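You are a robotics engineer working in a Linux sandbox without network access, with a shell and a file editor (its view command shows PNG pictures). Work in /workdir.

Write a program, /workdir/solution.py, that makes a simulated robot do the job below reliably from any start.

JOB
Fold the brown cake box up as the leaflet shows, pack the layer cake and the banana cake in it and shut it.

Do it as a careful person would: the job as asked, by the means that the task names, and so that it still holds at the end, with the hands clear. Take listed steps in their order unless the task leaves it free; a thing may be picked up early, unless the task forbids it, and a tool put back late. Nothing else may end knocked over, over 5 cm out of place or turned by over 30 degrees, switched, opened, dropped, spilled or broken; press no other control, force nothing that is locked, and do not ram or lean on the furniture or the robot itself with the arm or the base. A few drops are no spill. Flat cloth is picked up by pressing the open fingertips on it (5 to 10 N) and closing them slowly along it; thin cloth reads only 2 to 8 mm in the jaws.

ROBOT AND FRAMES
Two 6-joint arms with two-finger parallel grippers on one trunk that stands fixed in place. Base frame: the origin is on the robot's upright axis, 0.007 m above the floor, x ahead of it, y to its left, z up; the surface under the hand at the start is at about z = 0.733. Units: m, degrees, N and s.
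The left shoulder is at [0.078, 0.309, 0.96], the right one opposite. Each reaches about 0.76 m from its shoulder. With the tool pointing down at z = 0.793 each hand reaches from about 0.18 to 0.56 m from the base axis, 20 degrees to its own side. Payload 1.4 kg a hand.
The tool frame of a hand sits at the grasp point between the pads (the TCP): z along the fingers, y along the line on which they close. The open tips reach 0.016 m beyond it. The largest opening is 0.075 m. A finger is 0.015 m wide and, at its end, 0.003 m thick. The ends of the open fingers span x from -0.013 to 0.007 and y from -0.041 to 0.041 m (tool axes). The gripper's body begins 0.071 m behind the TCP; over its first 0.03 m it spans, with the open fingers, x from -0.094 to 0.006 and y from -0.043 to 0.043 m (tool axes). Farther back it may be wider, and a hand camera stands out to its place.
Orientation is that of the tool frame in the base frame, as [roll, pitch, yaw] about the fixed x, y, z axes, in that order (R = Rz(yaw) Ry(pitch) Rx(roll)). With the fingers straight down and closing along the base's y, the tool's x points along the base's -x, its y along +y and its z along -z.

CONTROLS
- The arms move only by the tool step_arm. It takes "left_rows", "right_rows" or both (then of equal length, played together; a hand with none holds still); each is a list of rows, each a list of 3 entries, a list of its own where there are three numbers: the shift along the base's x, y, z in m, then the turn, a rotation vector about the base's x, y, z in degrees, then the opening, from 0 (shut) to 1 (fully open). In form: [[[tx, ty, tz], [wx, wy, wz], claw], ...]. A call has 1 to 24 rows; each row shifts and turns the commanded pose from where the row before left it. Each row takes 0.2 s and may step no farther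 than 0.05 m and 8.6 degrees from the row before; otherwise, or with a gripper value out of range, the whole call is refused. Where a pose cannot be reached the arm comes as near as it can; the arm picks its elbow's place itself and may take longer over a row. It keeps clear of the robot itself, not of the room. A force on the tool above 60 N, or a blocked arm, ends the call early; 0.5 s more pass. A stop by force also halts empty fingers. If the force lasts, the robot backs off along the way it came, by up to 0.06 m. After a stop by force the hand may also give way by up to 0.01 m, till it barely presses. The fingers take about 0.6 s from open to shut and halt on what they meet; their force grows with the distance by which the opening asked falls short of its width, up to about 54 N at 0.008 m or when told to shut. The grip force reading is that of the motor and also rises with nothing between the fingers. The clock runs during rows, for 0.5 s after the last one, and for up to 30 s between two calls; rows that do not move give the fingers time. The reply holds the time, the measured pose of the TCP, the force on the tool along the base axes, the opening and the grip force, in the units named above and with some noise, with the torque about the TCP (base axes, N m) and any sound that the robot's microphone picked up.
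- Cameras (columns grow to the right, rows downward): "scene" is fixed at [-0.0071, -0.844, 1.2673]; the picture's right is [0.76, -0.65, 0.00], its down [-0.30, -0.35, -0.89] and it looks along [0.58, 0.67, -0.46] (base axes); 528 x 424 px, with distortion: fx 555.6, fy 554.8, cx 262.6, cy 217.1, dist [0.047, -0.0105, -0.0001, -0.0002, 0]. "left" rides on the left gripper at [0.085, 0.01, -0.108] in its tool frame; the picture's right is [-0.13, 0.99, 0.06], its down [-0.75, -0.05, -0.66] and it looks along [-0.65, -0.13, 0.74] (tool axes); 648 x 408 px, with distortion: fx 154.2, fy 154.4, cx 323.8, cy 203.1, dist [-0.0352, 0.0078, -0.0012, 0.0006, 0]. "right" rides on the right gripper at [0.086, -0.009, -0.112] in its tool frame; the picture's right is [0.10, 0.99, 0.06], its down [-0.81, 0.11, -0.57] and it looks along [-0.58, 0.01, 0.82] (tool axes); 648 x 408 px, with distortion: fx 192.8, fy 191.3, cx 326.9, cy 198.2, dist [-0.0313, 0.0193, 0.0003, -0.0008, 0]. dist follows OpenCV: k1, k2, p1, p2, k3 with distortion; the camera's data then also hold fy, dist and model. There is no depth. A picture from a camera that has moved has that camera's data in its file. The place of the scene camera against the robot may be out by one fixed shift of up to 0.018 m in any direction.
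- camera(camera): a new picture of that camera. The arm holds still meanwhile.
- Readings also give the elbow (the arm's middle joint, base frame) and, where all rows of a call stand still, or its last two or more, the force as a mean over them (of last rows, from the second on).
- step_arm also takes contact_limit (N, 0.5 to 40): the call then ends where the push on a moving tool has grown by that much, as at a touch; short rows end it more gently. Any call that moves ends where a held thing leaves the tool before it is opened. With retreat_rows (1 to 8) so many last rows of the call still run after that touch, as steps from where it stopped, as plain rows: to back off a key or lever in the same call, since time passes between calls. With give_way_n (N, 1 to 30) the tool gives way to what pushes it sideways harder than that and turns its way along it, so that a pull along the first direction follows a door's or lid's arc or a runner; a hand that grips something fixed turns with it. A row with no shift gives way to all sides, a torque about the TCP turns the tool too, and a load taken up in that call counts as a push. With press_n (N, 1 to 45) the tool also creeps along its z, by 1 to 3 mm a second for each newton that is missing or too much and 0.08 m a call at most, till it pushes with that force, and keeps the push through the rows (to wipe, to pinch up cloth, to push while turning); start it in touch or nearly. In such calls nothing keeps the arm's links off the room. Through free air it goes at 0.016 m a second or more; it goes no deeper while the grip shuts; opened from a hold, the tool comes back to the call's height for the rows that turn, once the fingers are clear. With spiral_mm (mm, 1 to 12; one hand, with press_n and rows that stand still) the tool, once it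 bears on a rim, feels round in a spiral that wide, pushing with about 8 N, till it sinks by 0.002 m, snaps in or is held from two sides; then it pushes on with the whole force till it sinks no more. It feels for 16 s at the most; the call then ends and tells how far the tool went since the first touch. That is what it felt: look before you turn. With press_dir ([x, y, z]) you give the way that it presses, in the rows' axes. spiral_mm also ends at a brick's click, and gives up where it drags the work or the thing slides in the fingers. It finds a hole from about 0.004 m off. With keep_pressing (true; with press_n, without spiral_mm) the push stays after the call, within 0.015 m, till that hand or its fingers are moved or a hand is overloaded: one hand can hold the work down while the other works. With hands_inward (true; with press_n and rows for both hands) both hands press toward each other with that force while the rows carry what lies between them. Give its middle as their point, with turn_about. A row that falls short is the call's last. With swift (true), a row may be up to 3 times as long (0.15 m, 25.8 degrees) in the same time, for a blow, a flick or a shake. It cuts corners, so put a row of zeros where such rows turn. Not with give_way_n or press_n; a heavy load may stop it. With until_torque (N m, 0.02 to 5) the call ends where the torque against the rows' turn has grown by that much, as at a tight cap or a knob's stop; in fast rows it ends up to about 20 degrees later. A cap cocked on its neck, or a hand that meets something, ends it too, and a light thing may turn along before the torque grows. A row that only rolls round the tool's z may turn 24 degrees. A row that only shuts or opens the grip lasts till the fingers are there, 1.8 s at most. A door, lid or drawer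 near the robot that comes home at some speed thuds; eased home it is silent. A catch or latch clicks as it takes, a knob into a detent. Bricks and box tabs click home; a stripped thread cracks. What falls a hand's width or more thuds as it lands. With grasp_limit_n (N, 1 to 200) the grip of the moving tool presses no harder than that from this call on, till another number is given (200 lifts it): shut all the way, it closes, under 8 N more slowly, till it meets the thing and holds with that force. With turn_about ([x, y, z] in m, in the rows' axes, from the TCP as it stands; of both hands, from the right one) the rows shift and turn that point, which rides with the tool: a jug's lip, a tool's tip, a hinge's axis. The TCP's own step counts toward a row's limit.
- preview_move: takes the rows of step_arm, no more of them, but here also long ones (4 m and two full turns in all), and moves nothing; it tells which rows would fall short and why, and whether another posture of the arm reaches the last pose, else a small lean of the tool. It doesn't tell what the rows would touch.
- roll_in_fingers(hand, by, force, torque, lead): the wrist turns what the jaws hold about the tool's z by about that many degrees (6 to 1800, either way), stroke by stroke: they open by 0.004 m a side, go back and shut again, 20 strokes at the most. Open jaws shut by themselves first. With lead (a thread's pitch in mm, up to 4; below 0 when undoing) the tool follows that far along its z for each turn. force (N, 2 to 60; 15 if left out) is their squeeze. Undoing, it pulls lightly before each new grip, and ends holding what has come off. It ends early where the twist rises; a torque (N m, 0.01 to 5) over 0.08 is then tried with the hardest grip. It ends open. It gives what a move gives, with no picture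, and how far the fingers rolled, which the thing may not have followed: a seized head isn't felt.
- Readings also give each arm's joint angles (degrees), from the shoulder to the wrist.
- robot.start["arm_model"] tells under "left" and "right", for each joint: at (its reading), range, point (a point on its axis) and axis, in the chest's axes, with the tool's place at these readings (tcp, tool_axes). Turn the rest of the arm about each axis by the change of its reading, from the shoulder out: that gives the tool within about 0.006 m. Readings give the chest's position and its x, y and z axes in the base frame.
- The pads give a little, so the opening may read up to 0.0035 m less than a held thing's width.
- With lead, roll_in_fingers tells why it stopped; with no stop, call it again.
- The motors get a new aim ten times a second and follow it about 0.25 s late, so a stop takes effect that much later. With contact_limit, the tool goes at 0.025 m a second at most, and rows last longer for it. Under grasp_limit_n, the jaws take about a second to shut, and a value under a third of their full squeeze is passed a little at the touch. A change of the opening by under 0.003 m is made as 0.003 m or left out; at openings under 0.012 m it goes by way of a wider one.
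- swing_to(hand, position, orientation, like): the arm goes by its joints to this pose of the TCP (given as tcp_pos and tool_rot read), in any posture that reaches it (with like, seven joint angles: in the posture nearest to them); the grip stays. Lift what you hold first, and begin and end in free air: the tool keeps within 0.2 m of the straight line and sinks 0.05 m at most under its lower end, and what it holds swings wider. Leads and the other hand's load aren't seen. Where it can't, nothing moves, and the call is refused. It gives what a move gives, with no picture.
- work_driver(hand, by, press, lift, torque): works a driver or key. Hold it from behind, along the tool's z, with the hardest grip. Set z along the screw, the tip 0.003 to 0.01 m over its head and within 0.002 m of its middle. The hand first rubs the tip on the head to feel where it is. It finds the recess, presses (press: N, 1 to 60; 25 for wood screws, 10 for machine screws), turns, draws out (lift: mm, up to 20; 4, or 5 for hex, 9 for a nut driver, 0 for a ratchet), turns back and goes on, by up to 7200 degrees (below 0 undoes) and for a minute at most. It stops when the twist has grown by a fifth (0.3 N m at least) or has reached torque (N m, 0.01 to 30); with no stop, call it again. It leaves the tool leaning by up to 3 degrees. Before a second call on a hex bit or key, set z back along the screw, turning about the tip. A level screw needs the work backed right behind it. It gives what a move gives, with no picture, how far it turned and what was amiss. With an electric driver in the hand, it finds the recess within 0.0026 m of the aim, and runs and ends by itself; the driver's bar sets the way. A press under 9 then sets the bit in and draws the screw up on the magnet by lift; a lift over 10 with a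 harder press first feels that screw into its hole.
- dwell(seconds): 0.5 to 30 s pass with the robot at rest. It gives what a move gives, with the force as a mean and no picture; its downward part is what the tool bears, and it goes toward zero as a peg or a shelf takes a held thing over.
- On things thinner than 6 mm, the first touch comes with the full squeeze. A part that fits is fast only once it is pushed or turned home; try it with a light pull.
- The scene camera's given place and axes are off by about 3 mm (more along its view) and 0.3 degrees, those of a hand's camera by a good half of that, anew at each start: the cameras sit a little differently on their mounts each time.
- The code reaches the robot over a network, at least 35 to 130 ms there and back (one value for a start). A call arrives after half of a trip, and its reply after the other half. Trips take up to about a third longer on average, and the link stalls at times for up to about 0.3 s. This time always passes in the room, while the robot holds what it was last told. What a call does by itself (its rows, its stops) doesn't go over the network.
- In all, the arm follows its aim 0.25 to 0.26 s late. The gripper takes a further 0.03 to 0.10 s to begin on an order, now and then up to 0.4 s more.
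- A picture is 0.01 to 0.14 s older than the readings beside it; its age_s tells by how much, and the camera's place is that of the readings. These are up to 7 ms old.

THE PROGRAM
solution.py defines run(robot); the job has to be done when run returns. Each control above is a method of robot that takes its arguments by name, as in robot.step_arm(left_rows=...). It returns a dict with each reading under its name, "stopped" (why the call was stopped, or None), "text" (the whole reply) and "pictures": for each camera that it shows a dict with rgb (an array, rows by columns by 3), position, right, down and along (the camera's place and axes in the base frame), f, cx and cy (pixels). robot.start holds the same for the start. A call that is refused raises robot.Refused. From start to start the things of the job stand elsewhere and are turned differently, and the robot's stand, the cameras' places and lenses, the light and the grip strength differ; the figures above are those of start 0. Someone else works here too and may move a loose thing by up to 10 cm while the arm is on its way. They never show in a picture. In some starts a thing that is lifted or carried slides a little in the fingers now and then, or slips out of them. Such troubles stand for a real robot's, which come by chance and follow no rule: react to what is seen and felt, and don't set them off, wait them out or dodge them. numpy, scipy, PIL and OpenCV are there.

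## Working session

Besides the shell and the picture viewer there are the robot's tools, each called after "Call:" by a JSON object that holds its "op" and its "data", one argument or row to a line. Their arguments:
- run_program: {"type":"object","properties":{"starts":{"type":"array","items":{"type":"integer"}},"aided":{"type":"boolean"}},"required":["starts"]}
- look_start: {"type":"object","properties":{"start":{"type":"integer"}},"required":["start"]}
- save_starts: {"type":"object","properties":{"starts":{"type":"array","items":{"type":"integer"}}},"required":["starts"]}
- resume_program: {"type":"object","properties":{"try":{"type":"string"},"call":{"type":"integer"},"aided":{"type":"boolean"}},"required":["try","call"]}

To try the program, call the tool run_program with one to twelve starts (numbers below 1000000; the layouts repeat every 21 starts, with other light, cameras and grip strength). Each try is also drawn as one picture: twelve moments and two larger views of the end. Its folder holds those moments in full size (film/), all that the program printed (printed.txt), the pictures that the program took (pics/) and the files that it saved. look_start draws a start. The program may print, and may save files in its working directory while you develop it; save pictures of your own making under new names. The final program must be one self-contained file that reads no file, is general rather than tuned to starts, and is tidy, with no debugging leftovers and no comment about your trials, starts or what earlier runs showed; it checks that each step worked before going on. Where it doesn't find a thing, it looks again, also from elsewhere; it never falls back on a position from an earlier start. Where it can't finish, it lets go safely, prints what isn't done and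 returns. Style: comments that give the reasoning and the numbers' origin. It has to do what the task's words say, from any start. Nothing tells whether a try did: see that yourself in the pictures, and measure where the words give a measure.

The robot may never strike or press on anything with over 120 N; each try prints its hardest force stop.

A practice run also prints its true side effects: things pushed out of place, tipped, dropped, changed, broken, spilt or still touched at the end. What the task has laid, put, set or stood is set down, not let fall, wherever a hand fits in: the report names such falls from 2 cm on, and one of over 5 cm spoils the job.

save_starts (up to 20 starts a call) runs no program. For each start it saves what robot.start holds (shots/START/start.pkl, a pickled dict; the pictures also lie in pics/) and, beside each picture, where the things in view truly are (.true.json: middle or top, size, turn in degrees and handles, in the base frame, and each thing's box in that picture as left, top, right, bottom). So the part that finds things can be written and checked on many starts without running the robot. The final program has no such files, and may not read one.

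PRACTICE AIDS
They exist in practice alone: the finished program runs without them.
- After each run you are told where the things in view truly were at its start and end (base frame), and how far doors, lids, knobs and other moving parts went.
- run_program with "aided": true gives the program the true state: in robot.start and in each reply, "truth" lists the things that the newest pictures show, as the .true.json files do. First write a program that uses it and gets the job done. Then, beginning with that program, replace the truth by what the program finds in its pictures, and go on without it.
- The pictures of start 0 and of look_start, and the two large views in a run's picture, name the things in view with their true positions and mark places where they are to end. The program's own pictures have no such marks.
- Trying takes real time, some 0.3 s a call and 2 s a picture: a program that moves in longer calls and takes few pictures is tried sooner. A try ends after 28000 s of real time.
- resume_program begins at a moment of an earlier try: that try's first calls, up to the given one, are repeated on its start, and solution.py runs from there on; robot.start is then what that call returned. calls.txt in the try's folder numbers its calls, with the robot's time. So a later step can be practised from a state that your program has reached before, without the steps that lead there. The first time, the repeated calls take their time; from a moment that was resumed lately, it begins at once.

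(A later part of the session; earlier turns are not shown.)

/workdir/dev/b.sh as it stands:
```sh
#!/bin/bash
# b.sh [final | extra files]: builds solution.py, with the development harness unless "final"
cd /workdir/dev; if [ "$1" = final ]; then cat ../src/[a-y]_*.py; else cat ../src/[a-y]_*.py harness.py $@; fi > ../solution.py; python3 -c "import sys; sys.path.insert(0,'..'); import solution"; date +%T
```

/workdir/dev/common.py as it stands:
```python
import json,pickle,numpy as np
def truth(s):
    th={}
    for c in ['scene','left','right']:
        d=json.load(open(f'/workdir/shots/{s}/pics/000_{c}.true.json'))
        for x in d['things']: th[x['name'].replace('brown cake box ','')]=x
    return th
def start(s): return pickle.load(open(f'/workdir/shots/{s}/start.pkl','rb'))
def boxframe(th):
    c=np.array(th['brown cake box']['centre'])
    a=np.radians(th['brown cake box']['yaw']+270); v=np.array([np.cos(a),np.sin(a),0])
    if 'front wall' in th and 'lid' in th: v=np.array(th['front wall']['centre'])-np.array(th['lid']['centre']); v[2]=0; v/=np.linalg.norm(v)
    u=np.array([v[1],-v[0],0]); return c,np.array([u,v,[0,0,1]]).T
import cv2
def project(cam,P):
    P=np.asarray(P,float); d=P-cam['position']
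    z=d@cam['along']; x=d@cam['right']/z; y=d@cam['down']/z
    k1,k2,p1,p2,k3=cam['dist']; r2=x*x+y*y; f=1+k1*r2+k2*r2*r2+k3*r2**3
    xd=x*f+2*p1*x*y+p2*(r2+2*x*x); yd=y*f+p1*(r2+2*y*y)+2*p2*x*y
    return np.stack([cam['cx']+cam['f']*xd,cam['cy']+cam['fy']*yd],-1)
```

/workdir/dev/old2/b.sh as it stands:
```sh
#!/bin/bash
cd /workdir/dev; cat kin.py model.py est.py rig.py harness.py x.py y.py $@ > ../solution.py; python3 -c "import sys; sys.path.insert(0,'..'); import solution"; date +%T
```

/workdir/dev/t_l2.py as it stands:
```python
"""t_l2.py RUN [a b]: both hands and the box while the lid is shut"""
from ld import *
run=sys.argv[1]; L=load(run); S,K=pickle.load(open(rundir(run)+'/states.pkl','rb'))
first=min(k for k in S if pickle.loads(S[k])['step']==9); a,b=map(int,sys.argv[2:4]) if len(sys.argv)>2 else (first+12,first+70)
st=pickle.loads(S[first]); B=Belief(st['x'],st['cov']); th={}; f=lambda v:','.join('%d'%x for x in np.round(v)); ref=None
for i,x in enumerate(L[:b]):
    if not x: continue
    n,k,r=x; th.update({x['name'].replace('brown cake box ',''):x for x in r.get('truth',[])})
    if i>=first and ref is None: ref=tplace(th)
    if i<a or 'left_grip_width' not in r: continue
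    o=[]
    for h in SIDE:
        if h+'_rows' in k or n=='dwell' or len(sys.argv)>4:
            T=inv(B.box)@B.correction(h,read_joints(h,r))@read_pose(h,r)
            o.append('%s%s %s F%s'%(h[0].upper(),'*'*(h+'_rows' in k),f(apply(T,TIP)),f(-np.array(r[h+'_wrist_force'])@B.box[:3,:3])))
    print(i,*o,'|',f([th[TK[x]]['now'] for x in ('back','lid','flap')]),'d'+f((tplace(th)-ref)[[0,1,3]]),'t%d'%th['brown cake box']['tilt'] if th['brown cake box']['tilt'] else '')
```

Call:
{"op": "resume_program", "data": {
  "try": "091_start53",
  "call": 1115,
  "aided": true
}}

```text
start 53: the program ran to its end; ended at 1790 s after 91 calls; force stops 0; side effects: none; picture: runs/094_start53/film.png
truly, at the start (base frame, m): brown cake box middle [0.489, -0.079, 0.749], turned -177.0 degrees; layer cake middle [0.625, 0.158, 0.763], turned 174.0 degrees; brown cake box inside top [0.489, -0.081, 0.751], turned -177.0 degrees; banana cake middle [0.646, 0.283, 0.763], turned -102.0 degrees; brown cake box inner wall middle [0.48, 0.088, 0.749], turned to -0.0 degrees (shut 90.0, open 0.0); brown cake box right front ear middle [0.366, 0.022, 0.749], turned to -0.0 degrees (shut 90.0, open 0.0); brown cake box right lid wing middle [0.394, -0.299, 0.749], turned to 0.0 degrees (shut 90.0, open 0.0); brown cake box wall top middle [0.482, 0.059, 0.749], turned to -0.0 degrees (shut 90.0, open 0.0); brown cake box front wall middle [0.483, 0.029, 0.749], turned to -0.0 degrees (shut 90.0, open 0.0); brown cake box lid flap middle [0.506, -0.388, 0.749], turned to 0.0 degrees (shut 90.0, open 0.0); brown cake box lid middle [0.501, -0.29, 0.749], turned to 0.0 degrees (shut 90.0, open 0.0); brown cake box right back ear middle [0.377, -0.193,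 0.749], turned to 0.0 degrees (shut 90.0, open 0.0); brown cake box right side middle [0.371, -0.085, 0.749], turned to 0.0 degrees (shut 90.0, open 0.0); brown cake box left front ear middle [0.601, 0.035, 0.749], turned to -0.0 degrees (shut 90.0, open 0.0); brown cake box back wall middle [0.495, -0.187, 0.749], turned to -0.0 degrees (shut 90.0, open 0.0); brown cake box left lid wing middle [0.608, -0.287, 0.749], turned to 0.0 degrees (shut 90.0, open 0.0)
truly, at the end (base frame, m): brown cake box wall top middle [0.448, 0.078, 0.802], turned to 87.9 degrees (shut 90.0, open 0.0); brown cake box front wall middle [0.448, 0.081, 0.776], turned to 89.5 degrees (shut 90.0, open 0.0); brown cake box inner wall middle [0.449, 0.074, 0.776], turned to 91.4 degrees (shut 90.0, open 0.0); brown cake box right side middle [0.358, -0.002, 0.776], turned to 89.6 degrees (shut 90.0, open 0.0); brown cake box right lid wing middle [0.364, -0.005, 0.778], turned to 93.1 degrees (shut 90.0, open 0.0); brown cake box lid middle [0.45, -0.005, 0.799], turned to 92.3 degrees (shut 90.0, open 0.0); brown cake box back wall middle [0.452, -0.082, 0.776], turned to 90.1 degrees (shut 90.0, open 0.0); brown cake box left side middle [0.542, 0.001, 0.776], turned to 89.5 degrees (shut 90.0, open 0.0)
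truly, parts that move: brown cake box inner wall turns from 90 (shut) to 0 (open) degrees: -0 at the start, -0.4 to 109.9 on the way, 91.4 at the end; brown cake box right front ear turns from 90 (shut) to 0 (open) degrees: -0 at the start, -11.3 to 148.9 on the way, 89.6 at the end; brown cake box right lid wing turns from 90 (shut) to 0 (open) degrees: 0 at the start, 0 to 156.4 on the way, 93.1 at the end; brown cake box wall top turns from 90 (shut) to 0 (open) degrees: -0 at the start, -0.1 to 96.4 on the way, 87.9 at the end; brown cake box front wall turns from 90 (shut) to 0 (open) degrees: -0 at the start, -1.8 to 91.3 on the way, 89.5 at the end; brown cake box lid flap turns from 90 (shut) to 0 (open) degrees: 0 at the start, 0 to 118.5 on the way, 87.9 at the end; brown cake box lid turns from 90 (shut) to 0 (open) degrees: 0 at the start, -0.4 to 92.3 on the way, 92.3 at the end; brown cake box right back ear turns from 90 (shut) to 0 (open) degrees: 0 at the start, -11.3 to 152.8 on the way, 90 at the end
The box is folded, packed and shut.
```

```bash
cd /workdir/dev; sed 's/LEFT //g' ../runs/094_start53/notes.txt | cut -c1-700; ./py t_l2.py 094_start53 1135 1156 | cut -c1-100
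```

```text
[1119] <1119 78,93 -2,3,0> <1119 ban q51 3,1,0>  #8 done
[1204] <1125 97,85,74 1,-2,0> push_lid: BA=90 LI=18 () stand_back_wall:  push_lid: LI=64 () <1155 80,74 -2,0,1> (LI=92 FL=88) tuck_flap:  <1199 99,100,95 -1,-2,0 LI~101 FL~85>  #9 done
[1206] END  cpu 3
1135 L* -5,82,37 F-2,-2,1 | 41,6,60 d0,0,0 
1136 L* -6,81,37 F-1,-4,1 | 41,6,60 d0,0,0 
1137 R* -46,-420,266 F0,0,1 | 41,6,60 d0,0,0 
1138 R* -9,-290,273 F-6,5,-3 | 41,6,60 d0,0,0 
1139 R* -7,-291,274 F3,-3,0 | 41,6,60 d0,0,0 
1140 R* -5,-292,131 F-3,2,-2 | 41,6,60 d0,0,0 
1141 R* -6,-225,126 F-3,2,0 | 41,6,60 d0,0,0 
1142 R* -6,-201,147 F1,1,1 | 49,6,60 d0,0,0 
1143 R* -7,-156,174 F-7,4,0 | 63,8,60 d0,0,0 
1144 R* -8,-95,186 F2,1,1 | 80,10,60 d0,0,0 
1145 R* -6,-44,182 F5,2,0 | 90,18,60 d0,0,0 
1146 L -6,81,37 F-2,-3,1 R -6,-44,182 F2,1,1 | 90,18,60 d0,0,0 
1147 R* -3,-28,154 F-1,2,-2 | 90,30,60 d0,0,0 
1148 R* -4,-22,119 F2,1,-2 | 90,44,60 d0,0,0 
1149 R* -5,-14,103 F0,1,-2 | 90,55,60 d0,0,0 
1150 R* -6,-9,91 F1,2,-2 | 90,64,60 d0,0,0 
1151 L -6,81,37 F-1,-2,1 R -6,-9,91 F0,1,-2 | 90,64,60 d0,0,0 
1152 L* -11,131,53 F1,1,2 | 90,64,60 d0,0,0 
1153 L* -12,130,135 F1,0,2 | 90,64,60 d0,0,0 
```

```bash
cd /workdir/dev; ./b.sh; ./py mock.py 8 | cut -c1-300
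```

```text
14:03:09
The box is folded, packed and shut.
8 837 145 CARRY:l:p25r0o0>600,170 cpu 8
```

Call:
{"op": "run_program", "data": {
  "starts": [71,72,73,74,75,76,77,78,79,80,81,82],
  "aided": true
}}

```text
start 71: the program ran to its end; ended at 1274 s after 830 calls; force stops 0; side effects: none; picture: runs/095_start71/film.png
truly, at the start (base frame, m): brown cake box middle [0.466, -0.064, 0.733], turned -179.0 degrees; layer cake middle [0.562, 0.188, 0.748], turned -39.0 degrees; brown cake box inside top [0.466, -0.065, 0.735], turned -179.0 degrees; banana cake middle [0.583, 0.315, 0.748], turned 67.0 degrees; brown cake box lid flap middle [0.473, -0.373, 0.733], turned to 0.0 degrees (shut 90.0, open 0.0); brown cake box right lid wing middle [0.364, -0.28, 0.733], turned to 0.0 degrees (shut 90.0, open 0.0); brown cake box inner wall middle [0.463, 0.104, 0.733], turned to -0.0 degrees (shut 90.0, open 0.0); brown cake box wall top middle [0.463, 0.075, 0.733], turned to -0.0 degrees (shut 90.0, open 0.0); brown cake box lid middle [0.471, -0.275, 0.733], turned to 0.0 degrees (shut 90.0, open 0.0); brown cake box right front ear middle [0.346, 0.041, 0.733], turned to -0.0 degrees (shut 90.0, open 0.0); brown cake box front wall middle [0.464, 0.045, 0.733], turned to -0.0 degrees (shut 90.0, open 0.0); brown cake box left lid wing middle [0.579, -0.276, 0.733], turned to 0.0 degrees (shut 90.0, open 0.0); brown cake box right back ear middle [0.351, -0.174, 0.733], turned to 0.0 degrees (shut 90.0, open 0.0); brown cake box left front ear middle [0.582, 0.047, 0.733], turned to -0.0 degrees (shut 90.0, open 0.0); brown cake box back wall middle [0.469, -0.172, 0.733], turned to -0.0 degrees (shut 90.0, open 0.0); brown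 cake box right side middle [0.348, -0.066, 0.733], turned to -0.0 degrees (shut 90.0, open 0.0)
truly, at the end (base frame, m): brown cake box wall top middle [0.444, 0.097, 0.787], turned to 82.4 degrees (shut 90.0, open 0.0); brown cake box front wall middle [0.443, 0.1, 0.76], turned to 89.5 degrees (shut 90.0, open 0.0); brown cake box inner wall middle [0.444, 0.093, 0.761], turned to 96.8 degrees (shut 90.0, open 0.0); brown cake box right side middle [0.356, 0.014, 0.76], turned to 89.7 degrees (shut 90.0, open 0.0); brown cake box right lid wing middle [0.362, 0.01, 0.763], turned to 94.5 degrees (shut 90.0, open 0.0); brown cake box lid middle [0.448, 0.011, 0.784], turned to 94.1 degrees (shut 90.0, open 0.0); brown cake box back wall middle [0.451, -0.064, 0.76], turned to 87.8 degrees (shut 90.0, open 0.0); brown cake box left side middle [0.539, 0.023, 0.76], turned to 89.6 degrees (shut 90.0, open 0.0)
truly, parts that move: brown cake box lid flap turns from 90 (shut) to 0 (open) degrees: 0 at the start, 0 to 116.9 on the way, 85.7 at the end; brown cake box right lid wing turns from 90 (shut) to 0 (open) degrees: 0 at the start, 0 to 158.8 on the way, 94.5 at the end; brown cake box inner wall turns from 90 (shut) to 0 (open) degrees: -0 at the start, -0 to 109.7 on the way, 96.8 at the end; brown cake box wall top turns from 90 (shut) to 0 (open) degrees: -0 at the start, -0 to 98.1 on the way, 82.4 at the end; brown cake box lid turns from 90 (shut) to 0 (open) degrees: 0 at the start, -0.1 to 94.1 on the way, 94.1 at the end; brown cake box right front ear turns from 90 (shut) to 0 (open) degrees: -0 at the start, -37.6 to 148.9 on the way, 89.6 at the end; brown cake box front wall turns from 90 (shut) to 0 (open) degrees: -0 at the start, -2.1 to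 90.6 on the way, 89.5 at the end; brown cake box left lid wing turns from 90 (shut) to 0 (open) degrees: 0 at the start, 0 to 169.6 on the way, 101.1 at the end
The box is folded, packed and shut.

start 72: the program ran to its end; ended at 1348 s after 932 calls; force stops 0; side effects: none; picture: runs/095_start72/film.png
truly, at the start (base frame, m): brown cake box middle [0.479, -0.159, 0.739], turned 165.0 degrees; layer cake middle [0.627, 0.062, 0.752], turned -44.0 degrees; brown cake box inside top [0.479, -0.161, 0.74], turned 165.0 degrees; banana cake middle [0.616, 0.241, 0.752], turned 37.0 degrees; brown cake box right back ear middle [0.338, -0.233, 0.739], turned to 0.0 degrees (shut 90.0, open 0.0); brown cake box right side middle [0.365, -0.129, 0.739], turned to -0.0 degrees (shut 90.0, open 0.0); brown cake box right lid wing middle [0.321, -0.34, 0.739], turned to 0.0 degrees (shut 90.0, open 0.0); brown cake box right front ear middle [0.392, -0.025, 0.739], turned to -0.0 degrees (shut 90.0, open 0.0); brown cake box back wall middle [0.452, -0.264, 0.739], turned to -0.0 degrees (shut 90.0, open 0.0); brown cake box lid middle [0.426, -0.364, 0.739], turned to -0.0 degrees (shut 90.0, open 0.0); brown cake box front wall middle [0.507, -0.054, 0.739], turned to -0.0 degrees (shut 90.0, open 0.0); brown cake box wall top middle [0.514, -0.025, 0.739], turned to -0.0 degrees (shut 90.0, open 0.0); brown cake box inner wall middle [0.522, 0.003, 0.739], turned to -0.0 degrees (shut 90.0, open 0.0); brown cake box left back ear middle [0.566, -0.293, 0.739], turned to 0.0 degrees (shut 90.0, open 0.0); brown cake box lid flap middle [0.401, -0.459, 0.739], turned to 0.0 degrees (shut 90.0, open 0.0); brown cake box left side middle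 [0.594, -0.189, 0.739], turned to -0.0 degrees (shut 90.0, open 0.0)
truly, at the end (base frame, m): brown cake box wall top middle [0.474, 0.085, 0.792], turned to 81.2 degrees (shut 90.0, open 0.0); brown cake box front wall middle [0.474, 0.088, 0.766], turned to 89.5 degrees (shut 90.0, open 0.0); brown cake box right side middle [0.381, 0.007, 0.766], turned to 89.5 degrees (shut 90.0, open 0.0); brown cake box right lid wing middle [0.389, 0.004, 0.774], turned to 97.3 degrees (shut 90.0, open 0.0); brown cake box lid middle [0.473, -0.001, 0.794], turned to 90.9 degrees (shut 90.0, open 0.0); brown cake box back wall middle [0.472, -0.077, 0.766], turned to 87.5 degrees (shut 90.0, open 0.0)
truly, parts that move: brown cake box right back ear turns from 90 (shut) to 0 (open) degrees: 0 at the start, -35.9 to 153.7 on the way, 89.5 at the end; brown cake box right side turns from 90 (shut) to 0 (open) degrees: -0 at the start, -0 to 148.6 on the way, 89.5 at the end; brown cake box right lid wing turns from 90 (shut) to 0 (open) degrees: 0 at the start, 0 to 163.3 on the way, 97.3 at the end; brown cake box right front ear turns from 90 (shut) to 0 (open) degrees: -0 at the start, -36 to 148.4 on the way, 89.6 at the end; brown cake box back wall turns from 90 (shut) to 0 (open) degrees: -0 at the start, -1.1 to 90.5 on the way, 87.5 at the end; brown cake box lid turns from 90 (shut) to 0 (open) degrees: -0 at the start, -0.8 to 90.9 on the way, 90.9 at the end; brown cake box front wall turns from 90 (shut) to 0 (open) degrees: -0 at the start, -0.6 to 90.5 on the way, 89.5 at the end; brown cake box wall top turns from 90 (shut) to 0 (open) degrees: -0 at the start, -0.1 to 98 on the way, 81.2 at the end
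The box is folded, packed and shut.

start 73: the program ran to its end; ended at 1363 s after 938 calls; force stops 0; side effects: none; picture: runs/095_start73/film.png
truly, at the start (base frame, m): brown cake box middle [0.405, -0.258, 0.735], turned -169.0 degrees; layer cake middle [0.583, 0.16, 0.749], turned 40.0 degrees; brown cake box inside top [0.406, -0.259, 0.737], turned -169.0 degrees; banana cake middle [0.528, 0.032, 0.749], turned -152.0 degrees; brown cake box right front ear middle [0.27, -0.174, 0.735], turned to -0.0 degrees (shut 90.0, open 0.0); brown cake box front wall middle [0.386, -0.151, 0.735], turned to -0.0 degrees (shut 90.0, open 0.0); brown cake box wall top middle [0.38, -0.122, 0.735], turned to -0.0 degrees (shut 90.0, open 0.0); brown cake box inner wall middle [0.375, -0.093, 0.735], turned to -0.0 degrees (shut 90.0, open 0.0); brown cake box right side middle [0.289, -0.279, 0.735], turned to 0.0 degrees (shut 90.0, open 0.0); brown cake box left front ear middle [0.502, -0.13, 0.735], turned to -0.0 degrees (shut 90.0, open 0.0); brown cake box right back ear middle [0.309, -0.385, 0.735], turned to 0.0 degrees (shut 90.0, open 0.0); brown cake box left side middle [0.522, -0.236, 0.735], turned to 0.0 degrees (shut 90.0, open 0.0); brown cake box back wall middle [0.425, -0.364, 0.735], turned to -0.0 degrees (shut 90.0, open 0.0); brown cake box left back ear middle [0.541, -0.342, 0.735], turned to 0.0 degrees (shut 90.0, open 0.0); brown cake box right lid wing middle [0.339, -0.488, 0.735], turned to 0.0 degrees (shut 90.0, open 0.0); brown cake box lid middle [0.444, -0.465, 0.735], turned to 0.0 degrees (shut 90.0, open 0.0)
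truly, at the end (base frame, m): brown cake box wall top middle [0.463, 0.081, 0.789], turned to 81.2 degrees (shut 90.0, open 0.0); brown cake box front wall middle [0.463, 0.085, 0.762], turned to 89.5 degrees (shut 90.0, open 0.0); brown cake box inner wall middle [0.463, 0.078, 0.763], turned to 98.0 degrees (shut 90.0, open 0.0); brown cake box right side middle [0.371, 0.004, 0.762], turned to 89.6 degrees (shut 90.0, open 0.0); brown cake box lid middle [0.462, -0.002, 0.785], turned to 92.3 degrees (shut 90.0, open 0.0); brown cake box back wall middle [0.461, -0.079, 0.762], turned to 90.0 degrees (shut 90.0, open 0.0); brown cake box left side middle [0.554, 0.002, 0.762], turned to 89.5 degrees (shut 90.0, open 0.0)
truly, parts that move: brown cake box right front ear turns from 90 (shut) to 0 (open) degrees: -0 at the start, -37.8 to 148.6 on the way, 89.6 at the end; brown cake box front wall turns from 90 (shut) to 0 (open) degrees: -0 at the start, -0.4 to 90.6 on the way, 89.5 at the end; brown cake box wall top turns from 90 (shut) to 0 (open) degrees: -0 at the start, -0 to 98 on the way, 81.2 at the end; brown cake box inner wall turns from 90 (shut) to 0 (open) degrees: -0 at the start, -0 to 107.6 on the way, 98 at the end; brown cake box right side turns from 90 (shut) to 0 (open) degrees: 0 at the start, 0 to 149.1 on the way, 89.6 at the end; brown cake box left front ear turns from 90 (shut) to 0 (open) degrees: -0 at the start, -27.8 to 144.1 on the way, 89.6 at the end; brown cake box right back ear turns from 90 (shut) to 0 (open) degrees: 0 at the start, -37.7 to 153.3 on the way, 90 at the end; brown cake box left side turns from 90 (shut) to 0 (open) degrees: 0 at the start, 0 to 148.2 on the way, 89.5 at the end
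The box is folded, packed and shut.

start 74: the program ran to its end; ended at 1374 s after 923 calls; force stops 0; side effects: none; picture: runs/095_start74/film.png
truly, at the start (base frame, m): brown cake box middle [0.489, -0.079, 0.749], turned -177.0 degrees; layer cake middle [0.625, 0.158, 0.763], turned 174.0 degrees; brown cake box inside top [0.49, -0.08, 0.751], turned -177.0 degrees; banana cake middle [0.645, 0.283, 0.763], turned -102.0 degrees; brown cake box inner wall middle [0.48, 0.089, 0.749], turned to -0.0 degrees (shut 90.0, open 0.0); brown cake box right front ear middle [0.366, 0.022, 0.749], turned to -0.0 degrees (shut 90.0, open 0.0); brown cake box right lid wing middle [0.394, -0.299, 0.749], turned to 0.0 degrees (shut 90.0, open 0.0); brown cake box wall top middle [0.482, 0.059, 0.749], turned to -0.0 degrees (shut 90.0, open 0.0); brown cake box front wall middle [0.483, 0.029, 0.749], turned to -0.0 degrees (shut 90.0, open 0.0); brown cake box lid flap middle [0.507, -0.388, 0.749], turned to 0.0 degrees (shut 90.0, open 0.0); brown cake box lid middle [0.501, -0.29, 0.749], turned to 0.0 degrees (shut 90.0, open 0.0); brown cake box right back ear middle [0.378, -0.193, 0.749], turned to 0.0 degrees (shut 90.0, open 0.0); brown cake box right side middle [0.371, -0.085, 0.749], turned to 0.0 degrees (shut 90.0, open 0.0); brown cake box left front ear middle [0.601, 0.035, 0.749], turned to -0.0 degrees (shut 90.0, open 0.0); brown cake box back wall middle [0.495, -0.187, 0.749], turned to -0.0 degrees (shut 90.0, open 0.0); brown cake box left lid wing middle [0.609, -0.287, 0.749], turned to 0.0 degrees (shut 90.0, open 0.0)
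truly, at the end (base frame, m): brown cake box wall top middle [0.451, 0.086, 0.803], turned to 81.8 degrees (shut 90.0, open 0.0); brown cake box front wall middle [0.451, 0.09, 0.776], turned to 89.5 degrees (shut 90.0, open 0.0); brown cake box inner wall middle [0.451, 0.082, 0.777], turned to 97.3 degrees (shut 90.0, open 0.0); brown cake box right side middle [0.359, 0.008, 0.776], turned to 89.3 degrees (shut 90.0, open 0.0); brown cake box right lid wing middle [0.367, 0.007, 0.781], turned to 99.2 degrees (shut 90.0, open 0.0); brown cake box lid middle [0.451, 0.003, 0.801], turned to 90.6 degrees (shut 90.0, open 0.0); brown cake box back wall middle [0.45, -0.074, 0.776], turned to 90.3 degrees (shut 90.0, open 0.0); brown cake box left side middle [0.542, 0.007, 0.776], turned to 89.9 degrees (shut 90.0, open 0.0)
truly, parts that move: brown cake box inner wall turns from 90 (shut) to 0 (open) degrees: -0 at the start, -0 to 104.9 on the way, 97.3 at the end; brown cake box right front ear turns from 90 (shut) to 0 (open) degrees: -0 at the start, -11 to 148.2 on the way, 89.6 at the end; brown cake box right lid wing turns from 90 (shut) to 0 (open) degrees: 0 at the start, 0 to 165.6 on the way, 99.2 at the end; brown cake box wall top turns from 90 (shut) to 0 (open) degrees: -0 at the start, -0.1 to 98.2 on the way, 81.8 at the end; brown cake box front wall turns from 90 (shut) to 0 (open) degrees: -0 at the start, -2.4 to 90.5 on the way, 89.5 at the end; brown cake box lid flap turns from 90 (shut) to 0 (open) degrees: 0 at the start, 0 to 117.1 on the way, 89.6 at the end; brown cake box lid turns from 90 (shut) to 0 (open) degrees: 0 at the start, -0.8 to 90.6 on the way, 90.6 at the end; brown cake box right back ear turns from 90 (shut) to 0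 (open) degrees: 0 at the start, -24 to 153.1 on the way, 89.8 at the end
The box is folded, packed and shut.

start 75: the program ran to its end; ended at 1517 s after 1002 calls; force stops 0; side effects: none; picture: runs/095_start75/film.png
truly, at the start (base frame, m): brown cake box middle [0.505, -0.137, 0.739], turned 176.0 degrees; layer cake middle [0.547, 0.326, 0.753], turned -21.0 degrees; brown cake box inside top [0.505, -0.139, 0.74], turned 176.0 degrees; banana cake middle [0.537, 0.208, 0.753], turned -7.0 degrees; brown cake box lid flap middle [0.483, -0.446, 0.739], turned to 0.0 degrees (shut 90.0, open 0.0); brown cake box right lid wing middle [0.383, -0.344, 0.739], turned to 0.0 degrees (shut 90.0, open 0.0); brown cake box lid middle [0.49, -0.348, 0.739], turned to 0.0 degrees (shut 90.0, open 0.0); brown cake box right back ear middle [0.38, -0.237, 0.739], turned to 0.0 degrees (shut 90.0, open 0.0); brown cake box left lid wing middle [0.597, -0.359, 0.739], turned to 0.0 degrees (shut 90.0, open 0.0); brown cake box back wall middle [0.497, -0.245, 0.739], turned to -0.0 degrees (shut 90.0, open 0.0); brown cake box left back ear middle [0.615, -0.253, 0.739], turned to 0.0 degrees (shut 90.0, open 0.0); brown cake box right side middle [0.387, -0.129, 0.739], turned to 0.0 degrees (shut 90.0, open 0.0)
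truly, at the end (base frame, m): brown cake box wall top middle [0.461, 0.081, 0.792], turned to 87.8 degrees (shut 90.0, open 0.0); brown cake box front wall middle [0.461, 0.084, 0.766], turned to 89.5 degrees (shut 90.0, open 0.0); brown cake box inner wall middle [0.461, 0.077, 0.766], turned to 91.4 degrees (shut 90.0, open 0.0); brown cake box right side middle [0.37, 0.002, 0.766], turned to 89.4 degrees (shut 90.0, open 0.0); brown cake box right lid wing middle [0.377, 0.0, 0.77], turned to 96.6 degrees (shut 90.0, open 0.0); brown cake box lid middle [0.462, -0.002, 0.791], turned to 90.9 degrees (shut 90.0, open 0.0); brown cake box back wall middle [0.462, -0.079, 0.766], turned to 90.2 degrees (shut 90.0, open 0.0); brown cake box left side middle [0.553, 0.003, 0.766], turned to 89.3 degrees (shut 90.0, open 0.0)
truly, parts that move: brown cake box lid flap turns from 90 (shut) to 0 (open) degrees: 0 at the start, 0 to 119.2 on the way, 89.3 at the end; brown cake box right lid wing turns from 90 (shut) to 0 (open) degrees: 0 at the start, 0 to 161.8 on the way, 96.6 at the end; brown cake box lid turns from 90 (shut) to 0 (open) degrees: 0 at the start, -0.9 to 90.9 on the way, 90.9 at the end; brown cake box right back ear turns from 90 (shut) to 0 (open) degrees: 0 at the start, -14.5 to 152.9 on the way, 90 at the end; brown cake box left lid wing turns from 90 (shut) to 0 (open) degrees: 0 at the start, 0 to 170.2 on the way, 101.8 at the end; brown cake box back wall turns from 90 (shut) to 0 (open) degrees: -0 at the start, -1.2 to 90.5 on the way, 90.2 at the end; brown cake box left back ear turns from 90 (shut) to 0 (open) degrees: 0 at the start, -28 to 150.6 on the way, 89.8 at the end; brown cake box right side turns from 90 (shut) to 0 (open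) degrees: 0 at the start, 0 to 141.6 on the way, 89.4 at the end
The box is folded, packed and shut.

start 76: the program ran to its end; ended at 1342 s after 951 calls; force stops 0; side effects: none; picture: runs/095_start76/film.png
truly, at the start (base frame, m): brown cake box middle [0.477, -0.186, 0.737], turned -158.0 degrees; layer cake middle [0.66, 0.094, 0.752], turned -74.0 degrees; brown cake box inside top [0.478, -0.188, 0.739], turned -158.0 degrees; banana cake middle [0.524, 0.066, 0.752], turned -166.0 degrees; brown cake box right lid wing middle [0.46, -0.425, 0.737], turned to 0.0 degrees (shut 90.0, open 0.0); brown cake box right back ear middle [0.409, -0.33, 0.737], turned to 0.0 degrees (shut 90.0, open 0.0); brown cake box lid flap middle [0.595, -0.472, 0.737], turned to 0.0 degrees (shut 90.0, open 0.0); brown cake box lid middle [0.558, -0.381, 0.737], turned to 0.0 degrees (shut 90.0, open 0.0); brown cake box right side middle [0.368, -0.231, 0.737], turned to 0.0 degrees (shut 90.0, open 0.0); brown cake box back wall middle [0.518, -0.286, 0.737], turned to -0.0 degrees (shut 90.0, open 0.0)
truly, at the end (base frame, m): brown cake box wall top middle [0.463, 0.096, 0.791], turned to 80.7 degrees (shut 90.0, open 0.0); brown cake box front wall middle [0.463, 0.1, 0.764], turned to 89.5 degrees (shut 90.0, open 0.0); brown cake box inner wall middle [0.463, 0.093, 0.765], turned to 98.4 degrees (shut 90.0, open 0.0); brown cake box right side middle [0.374, 0.016, 0.764], turned to 89.4 degrees (shut 90.0, open 0.0); brown cake box right lid wing middle [0.38, 0.014, 0.768], turned to 95.8 degrees (shut 90.0, open 0.0); brown cake box lid middle [0.465, 0.013, 0.788], turned to 91.4 degrees (shut 90.0, open 0.0); brown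 cake box back wall middle [0.467, -0.064, 0.764], turned to 90.1 degrees (shut 90.0, open 0.0); brown cake box left side middle [0.557, 0.02, 0.764], turned to 89.4 degrees (shut 90.0, open 0.0)
truly, parts that move: brown cake box right lid wing turns from 90 (shut) to 0 (open) degrees: 0 at the start, 0 to 162.7 on the way, 95.8 at the end; brown cake box right back ear turns from 90 (shut) to 0 (open) degrees: 0 at the start, -28.3 to 152.9 on the way, 89.7 at the end; brown cake box lid flap turns from 90 (shut) to 0 (open) degrees: 0 at the start, 0 to 114.8 on the way, 88.8 at the end; brown cake box lid turns from 90 (shut) to 0 (open) degrees: 0 at the start, -0.5 to 91.4 on the way, 91.4 at the end; brown cake box right side turns from 90 (shut) to 0 (open) degrees: 0 at the start, 0 to 147 on the way, 89.4 at the end; brown cake box back wall turns from 90 (shut) to 0 (open) degrees: -0 at the start, -0.9 to 90.5 on the way, 90.1 at the end; brown cake box right front ear turns from 90 (shut) to 0 (open) degrees: -0 at the start, -28.3 to 148.6 on the way, 89.6 at the end; brown cake box left lid wing turns from 90 (shut) to 0 (open) degrees: 0 at the start, 0 to 167 on the way, 99.1 at the end
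The box is folded, packed and shut.

start 77: the program ran to its end; ended at 1477 s after 958 calls; force stops 0; side effects: none; picture: runs/095_start77/film.png
truly, at the start (base frame, m): brown cake box middle [0.421, -0.283, 0.743], turned 138.0 degrees; layer cake middle [0.476, -0.013, 0.758], turned -19.0 degrees; brown cake box inside top [0.42, -0.284, 0.744], turned 138.0 degrees; banana cake middle [0.69, 0.215, 0.758], turned 175.0 degrees; brown cake box right side middle [0.334, -0.203, 0.743], turned to 0.0 degrees (shut 90.0, open 0.0); brown cake box right back ear middle [0.261, -0.283, 0.743], turned to 0.0 degrees (shut 90.0, open 0.0); brown cake box right front ear middle [0.406, -0.124, 0.743], turned to -0.0 degrees (shut 90.0, open 0.0); brown cake box back wall middle [0.348, -0.363, 0.743], turned to -0.0 degrees (shut 90.0, open 0.0); brown cake box front wall middle [0.494, -0.202, 0.743], turned to -0.0 degrees (shut 90.0, open 0.0); brown cake box right lid wing middle [0.197, -0.369, 0.743], turned to 0.0 degrees (shut 90.0, open 0.0); brown cake box wall top middle [0.514, -0.18, 0.743], turned to -0.0 degrees (shut 90.0, open 0.0); brown cake box lid middle [0.279, -0.439, 0.743], turned to -0.0 degrees (shut 90.0, open 0.0); brown cake box inner wall middle [0.534, -0.159, 0.743], turned to -0.0 degrees (shut 90.0, open 0.0); brown cake box left side middle [0.508, -0.362, 0.743], turned to -0.0 degrees (shut 90.0, open 0.0); brown cake box left back ear middle [0.436, -0.442, 0.743], turned to 0.0 degrees (shut 90.0, open 0.0); brown cake box left front ear middle [0.581, -0.282, 0.743], turned to -0.0 degrees (shut 90.0, open 0.0)
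truly, at the end (base frame, m): brown cake box wall top middle [0.469, 0.079, 0.796], turned to 80.8 degrees (shut 90.0, open 0.0); brown cake box front wall middle [0.469, 0.082, 0.769], turned to 89.5 degrees (shut 90.0, open 0.0); brown cake box inner wall middle [0.469, 0.075, 0.771], turned to 98.3 degrees (shut 90.0, open 0.0); brown cake box right side middle [0.378, 0.001, 0.769], turned to 89.4 degrees (shut 90.0, open 0.0); brown cake box right lid wing middle [0.384, -0.001, 0.774], turned to 95.3 degrees (shut 90.0, open 0.0); brown cake box lid middle [0.469, -0.004, 0.794], turned to 91.2 degrees (shut 90.0, open 0.0); brown cake box back wall middle [0.469, -0.081, 0.769], turned to 90.0 degrees (shut 90.0, open 0.0); brown cake box left side middle [0.561, 0.0, 0.769], turned to 89.4 degrees (shut 90.0, open 0.0); leaflet middle [0.735, -0.265, 0.874], turned -91.0 degrees
truly, parts that move: brown cake box right side turns from 90 (shut) to 0 (open) degrees: 0 at the start, 0 to 145.5 on the way, 89.4 at the end; brown cake box right back ear turns from 90 (shut) to 0 (open) degrees: 0 at the start, -25.7 to 153.2 on the way, 89.6 at the end; brown cake box right front ear turns from 90 (shut) to 0 (open) degrees: -0 at the start, -25.7 to 148.7 on the way, 89.6 at the end; brown cake box back wall turns from 90 (shut) to 0 (open) degrees: -0 at the start, -0.9 to 90.5 on the way, 90 at the end; brown cake box front wall turns from 90 (shut) to 0 (open) degrees: -0 at the start, -1.4 to 90.5 on the way, 89.5 at the end; brown cake box right lid wing turns from 90 (shut) to 0 (open) degrees: 0 at the start, 0 to 160.5 on the way, 95.3 at the end; brown cake box wall top turns from 90 (shut) to 0 (open) degrees: -0 at the start, -0 to 98.3 on the way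, 80.8 at the end; brown cake box lid turns from 90 (shut) to 0 (open) degrees: -0 at the start, -0.7 to 91.2 on the way, 91.2 at the end
The box is folded, packed and shut.

start 78: the program ran to its end; ended at 1253 s after 830 calls; force stops 0; side effects: none; picture: runs/095_start78/film.png
truly, at the start (base frame, m): brown cake box middle [0.448, -0.247, 0.738], turned 169.0 degrees; layer cake middle [0.416, 0.007, 0.751], turned 146.0 degrees; brown cake box inside top [0.448, -0.249, 0.739], turned 169.0 degrees; banana cake middle [0.531, 0.154, 0.751], turned -179.0 degrees; brown cake box right side middle [0.333, -0.223, 0.738], turned to 0.0 degrees (shut 90.0, open 0.0); brown cake box right front ear middle [0.354, -0.118, 0.738], turned to -0.0 degrees (shut 90.0, open 0.0); brown cake box right back ear middle [0.311, -0.329, 0.738], turned to 0.0 degrees (shut 90.0, open 0.0); brown cake box front wall middle [0.47, -0.141, 0.738], turned to -0.0 degrees (shut 90.0, open 0.0); brown cake box wall top middle [0.476, -0.111, 0.738], turned to -0.0 degrees (shut 90.0, open 0.0); brown cake box back wall middle [0.427, -0.353, 0.738], turned to -0.0 degrees (shut 90.0, open 0.0); brown cake box inner wall middle [0.482, -0.083, 0.738], turned to -0.0 degrees (shut 90.0, open 0.0); brown cake box left side middle [0.564, -0.27, 0.738], turned to 0.0 degrees (shut 90.0, open 0.0); brown cake box right lid wing middle [0.301, -0.436, 0.738], turned to 0.0 degrees (shut 90.0, open 0.0); brown cake box left front ear middle [0.585, -0.165, 0.738], turned to -0.0 degrees (shut 90.0, open 0.0); brown cake box lid middle [0.407, -0.454, 0.738], turned to 0.0 degrees (shut 90.0, open 0.0); brown cake box left back ear middle [0.543, -0.376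, 0.738], turned to 0.0 degrees (shut 90.0, open 0.0)
truly, at the end (base frame, m): brown cake box middle [0.463, -0.001, 0.738], turned -180.0 degrees; layer cake middle [0.464, -0.036, 0.754], turned -179.0 degrees; brown cake box inside top [0.463, -0.003, 0.739], turned -180.0 degrees; banana cake middle [0.607, 0.165, 0.751], turned 166.0 degrees; brown cake box lid flap middle [0.465, -0.223, 0.901], turned to 66.2 degrees (shut 90.0, open 0.0); brown cake box right lid wing middle [0.38, -0.166, 0.843], turned to 96.4 degrees (shut 90.0, open 0.0); brown cake box lid middle [0.465, -0.177, 0.826], turned to 4.9 degrees (shut 90.0, open 0.0); brown cake box right front ear middle [0.4, 0.077, 0.765], turned to 89.6 degrees (shut 90.0, open 0.0); brown cake box wall top middle [0.463, 0.077, 0.791], turned to 89.2 degrees (shut 90.0, open 0.0); brown cake box front wall middle [0.463, 0.081, 0.764], turned to 89.5 degrees (shut 90.0, open 0.0); brown cake box inner wall middle [0.463, 0.074, 0.765], turned to 90.1 degrees (shut 90.0, open 0.0); brown cake box left lid wing middle [0.547, -0.165, 0.843], turned to 102.1 degrees (shut 90.0, open 0.0); brown cake box right side middle [0.371, -0.002, 0.764], turned to 89.3 degrees (shut 90.0, open 0.0); brown cake box right back ear middle [0.401, -0.08, 0.765], turned to 90.1 degrees (shut 90.0, open 0.0); brown cake box back wall middle [0.464, -0.103, 0.755], turned to 40.2 degrees (shut 90.0, open 0.0); brown cake box left back ear middle [0.526, -0.08, 0.765], turned to 87.7 degrees (shut 90.0, open 0.0)
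truly, parts that move: brown cake box right side turns from 90 (shut) to 0 (open) degrees: 0 at the start, 0 to 144.1 on the way, 89.3 at the end; brown cake box right front ear turns from 90 (shut) to 0 (open) degrees: -0 at the start, -22 to 148.1 on the way, 89.6 at the end; brown cake box right back ear turns from 90 (shut) to 0 (open) degrees: 0 at the start, -21.9 to 153.1 on the way, 90.1 at the end; brown cake box front wall turns from 90 (shut) to 0 (open) degrees: -0 at the start, -0.7 to 90.5 on the way, 89.5 at the end; brown cake box wall top turns from 90 (shut) to 0 (open) degrees: -0 at the start, -0.1 to 98.5 on the way, 89.2 at the end; brown cake box back wall turns from 90 (shut) to 0 (open) degrees: -0 at the start, -1.5 to 40.2 on the way, 40.2 at the end; brown cake box inner wall turns from 90 (shut) to 0 (open) degrees: -0 at the start, -0 to 109.4 on the way, 90.1 at the end; brown cake box left side turns from 90 (shut) to 0 (open) degrees: 0 at the start, 0 to 148 on the way, 89.3 at the end
Stopped, because the layer cake does not get into the box. Not done: pack the layer cake, pack the banana cake, shut the box

start 79: the program ran to its end; ended at 1451 s after 924 calls; force stops 0; side effects: none; picture: runs/095_start79/film.png
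truly, at the start (base frame, m): brown cake box middle [0.391, -0.223, 0.749], turned 170.0 degrees; layer cake middle [0.436, 0.025, 0.763], turned -148.0 degrees; brown cake box inside top [0.391, -0.225, 0.751], turned 170.0 degrees; banana cake middle [0.639, 0.1, 0.763], turned -103.0 degrees; brown cake box right side middle [0.275, -0.202, 0.749], turned to -0.0 degrees (shut 90.0, open 0.0); brown cake box right back ear middle [0.256, -0.308, 0.749], turned to 0.0 degrees (shut 90.0, open 0.0); brown cake box back wall middle [0.372, -0.33, 0.749], turned to -0.0 degrees (shut 90.0, open 0.0); brown cake box right front ear middle [0.294, -0.096, 0.749], turned to -0.0 degrees (shut 90.0, open 0.0); brown cake box front wall middle [0.41, -0.116, 0.749], turned to -0.0 degrees (shut 90.0, open 0.0); brown cake box wall top middle [0.416, -0.087, 0.749], turned to -0.0 degrees (shut 90.0, open 0.0); brown cake box left side middle [0.508, -0.244, 0.749], turned to 0.0 degrees (shut 90.0, open 0.0); brown cake box right lid wing middle [0.248, -0.415, 0.749], turned to 0.0 degrees (shut 90.0, open 0.0); brown cake box lid middle [0.354, -0.431, 0.749], turned to 0.0 degrees (shut 90.0, open 0.0); brown cake box inner wall middle [0.421, -0.058, 0.749], turned to -0.0 degrees (shut 90.0, open 0.0); brown cake box left back ear middle [0.489, -0.35, 0.749], turned to 0.0 degrees (shut 90.0, open 0.0); brown cake box left front ear middle [0.526, -0.138, 0.749], turned to -0.0 degrees (shut 90.0, open 0.0)
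truly, at the end (base frame, m): brown cake box wall top middle [0.438, 0.092, 0.803], turned to 82.2 degrees (shut 90.0, open 0.0); brown cake box front wall middle [0.438, 0.096, 0.776], turned to 89.5 degrees (shut 90.0, open 0.0); brown cake box inner wall middle [0.438, 0.089, 0.777], turned to 96.9 degrees (shut 90.0, open 0.0); brown cake box right side middle [0.349, 0.012, 0.776], turned to 90.1 degrees (shut 90.0, open 0.0); brown cake box right lid wing middle [0.356, 0.008, 0.781], turned to 97.8 degrees (shut 90.0, open 0.0); brown cake box lid middle [0.44, 0.007, 0.801], turned to 92.8 degrees (shut 90.0, open 0.0); brown cake box back wall middle [0.442, -0.069, 0.776], turned to 87.7 degrees (shut 90.0, open 0.0)
truly, parts that move: brown cake box right side turns from 90 (shut) to 0 (open) degrees: -0 at the start, -0 to 150.4 on the way, 90.1 at the end; brown cake box right back ear turns from 90 (shut) to 0 (open) degrees: 0 at the start, -43.2 to 153.5 on the way, 89.5 at the end; brown cake box back wall turns from 90 (shut) to 0 (open) degrees: -0 at the start, -1.3 to 90.5 on the way, 87.7 at the end; brown cake box right front ear turns from 90 (shut) to 0 (open) degrees: -0 at the start, -43.2 to 148.6 on the way, 89.6 at the end; brown cake box front wall turns from 90 (shut) to 0 (open) degrees: -0 at the start, -0.1 to 90.5 on the way, 89.5 at the end; brown cake box wall top turns from 90 (shut) to 0 (open) degrees: -0 at the start, -0.1 to 98 on the way, 82.2 at the end; brown cake box left side turns from 90 (shut) to 0 (open) degrees: 0 at the start, 0 to 147.5 on the way, 89.5 at the end; brown cake box right lid wing turns from 90 (shut) to 0 (open) degrees: 0 at the start, 0 to 164.1 on the way, 97.8 at the end
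The box is folded, packed and shut.

start 80: the program ran to its end; ended at 1282 s after 879 calls; force stops 0; side effects: none; picture: runs/095_start80/film.png
truly, at the start (base frame, m): brown cake box middle [0.459, -0.213, 0.735], turned -160.0 degrees; layer cake middle [0.483, 0.11, 0.748], turned 89.0 degrees; brown cake box inside top [0.46, -0.215, 0.736], turned -160.0 degrees; banana cake middle [0.686, 0.274, 0.748], turned -34.0 degrees; brown cake box right front ear middle [0.311, -0.153, 0.735], turned to -0.0 degrees (shut 90.0, open 0.0); brown cake box right side middle [0.348, -0.254, 0.735], turned to 0.0 degrees (shut 90.0, open 0.0); brown cake box front wall middle [0.422, -0.112, 0.735], turned to -0.0 degrees (shut 90.0, open 0.0); brown cake box wall top middle [0.412, -0.084, 0.735], turned to -0.0 degrees (shut 90.0, open 0.0); brown cake box inner wall middle [0.402, -0.056, 0.735], turned to -0.0 degrees (shut 90.0, open 0.0); brown cake box right back ear middle [0.385, -0.355, 0.735], turned to 0.0 degrees (shut 90.0, open 0.0); brown cake box left front ear middle [0.533, -0.072, 0.735], turned to -0.0 degrees (shut 90.0, open 0.0); brown cake box back wall middle [0.496, -0.315, 0.735], turned to -0.0 degrees (shut 90.0, open 0.0); brown cake box left side middle [0.57, -0.173, 0.735], turned to 0.0 degrees (shut 90.0, open 0.0); brown cake box right lid wing middle [0.431, -0.452, 0.735], turned to 0.0 degrees (shut 90.0, open 0.0); brown cake box left back ear middle [0.607, -0.274, 0.735], turned to 0.0 degrees (shut 90.0, open 0.0); brown cake box lid middle [0.531, -0.412, 0.735], turned to 0.0 degrees (shut 90.0, open 0.0)
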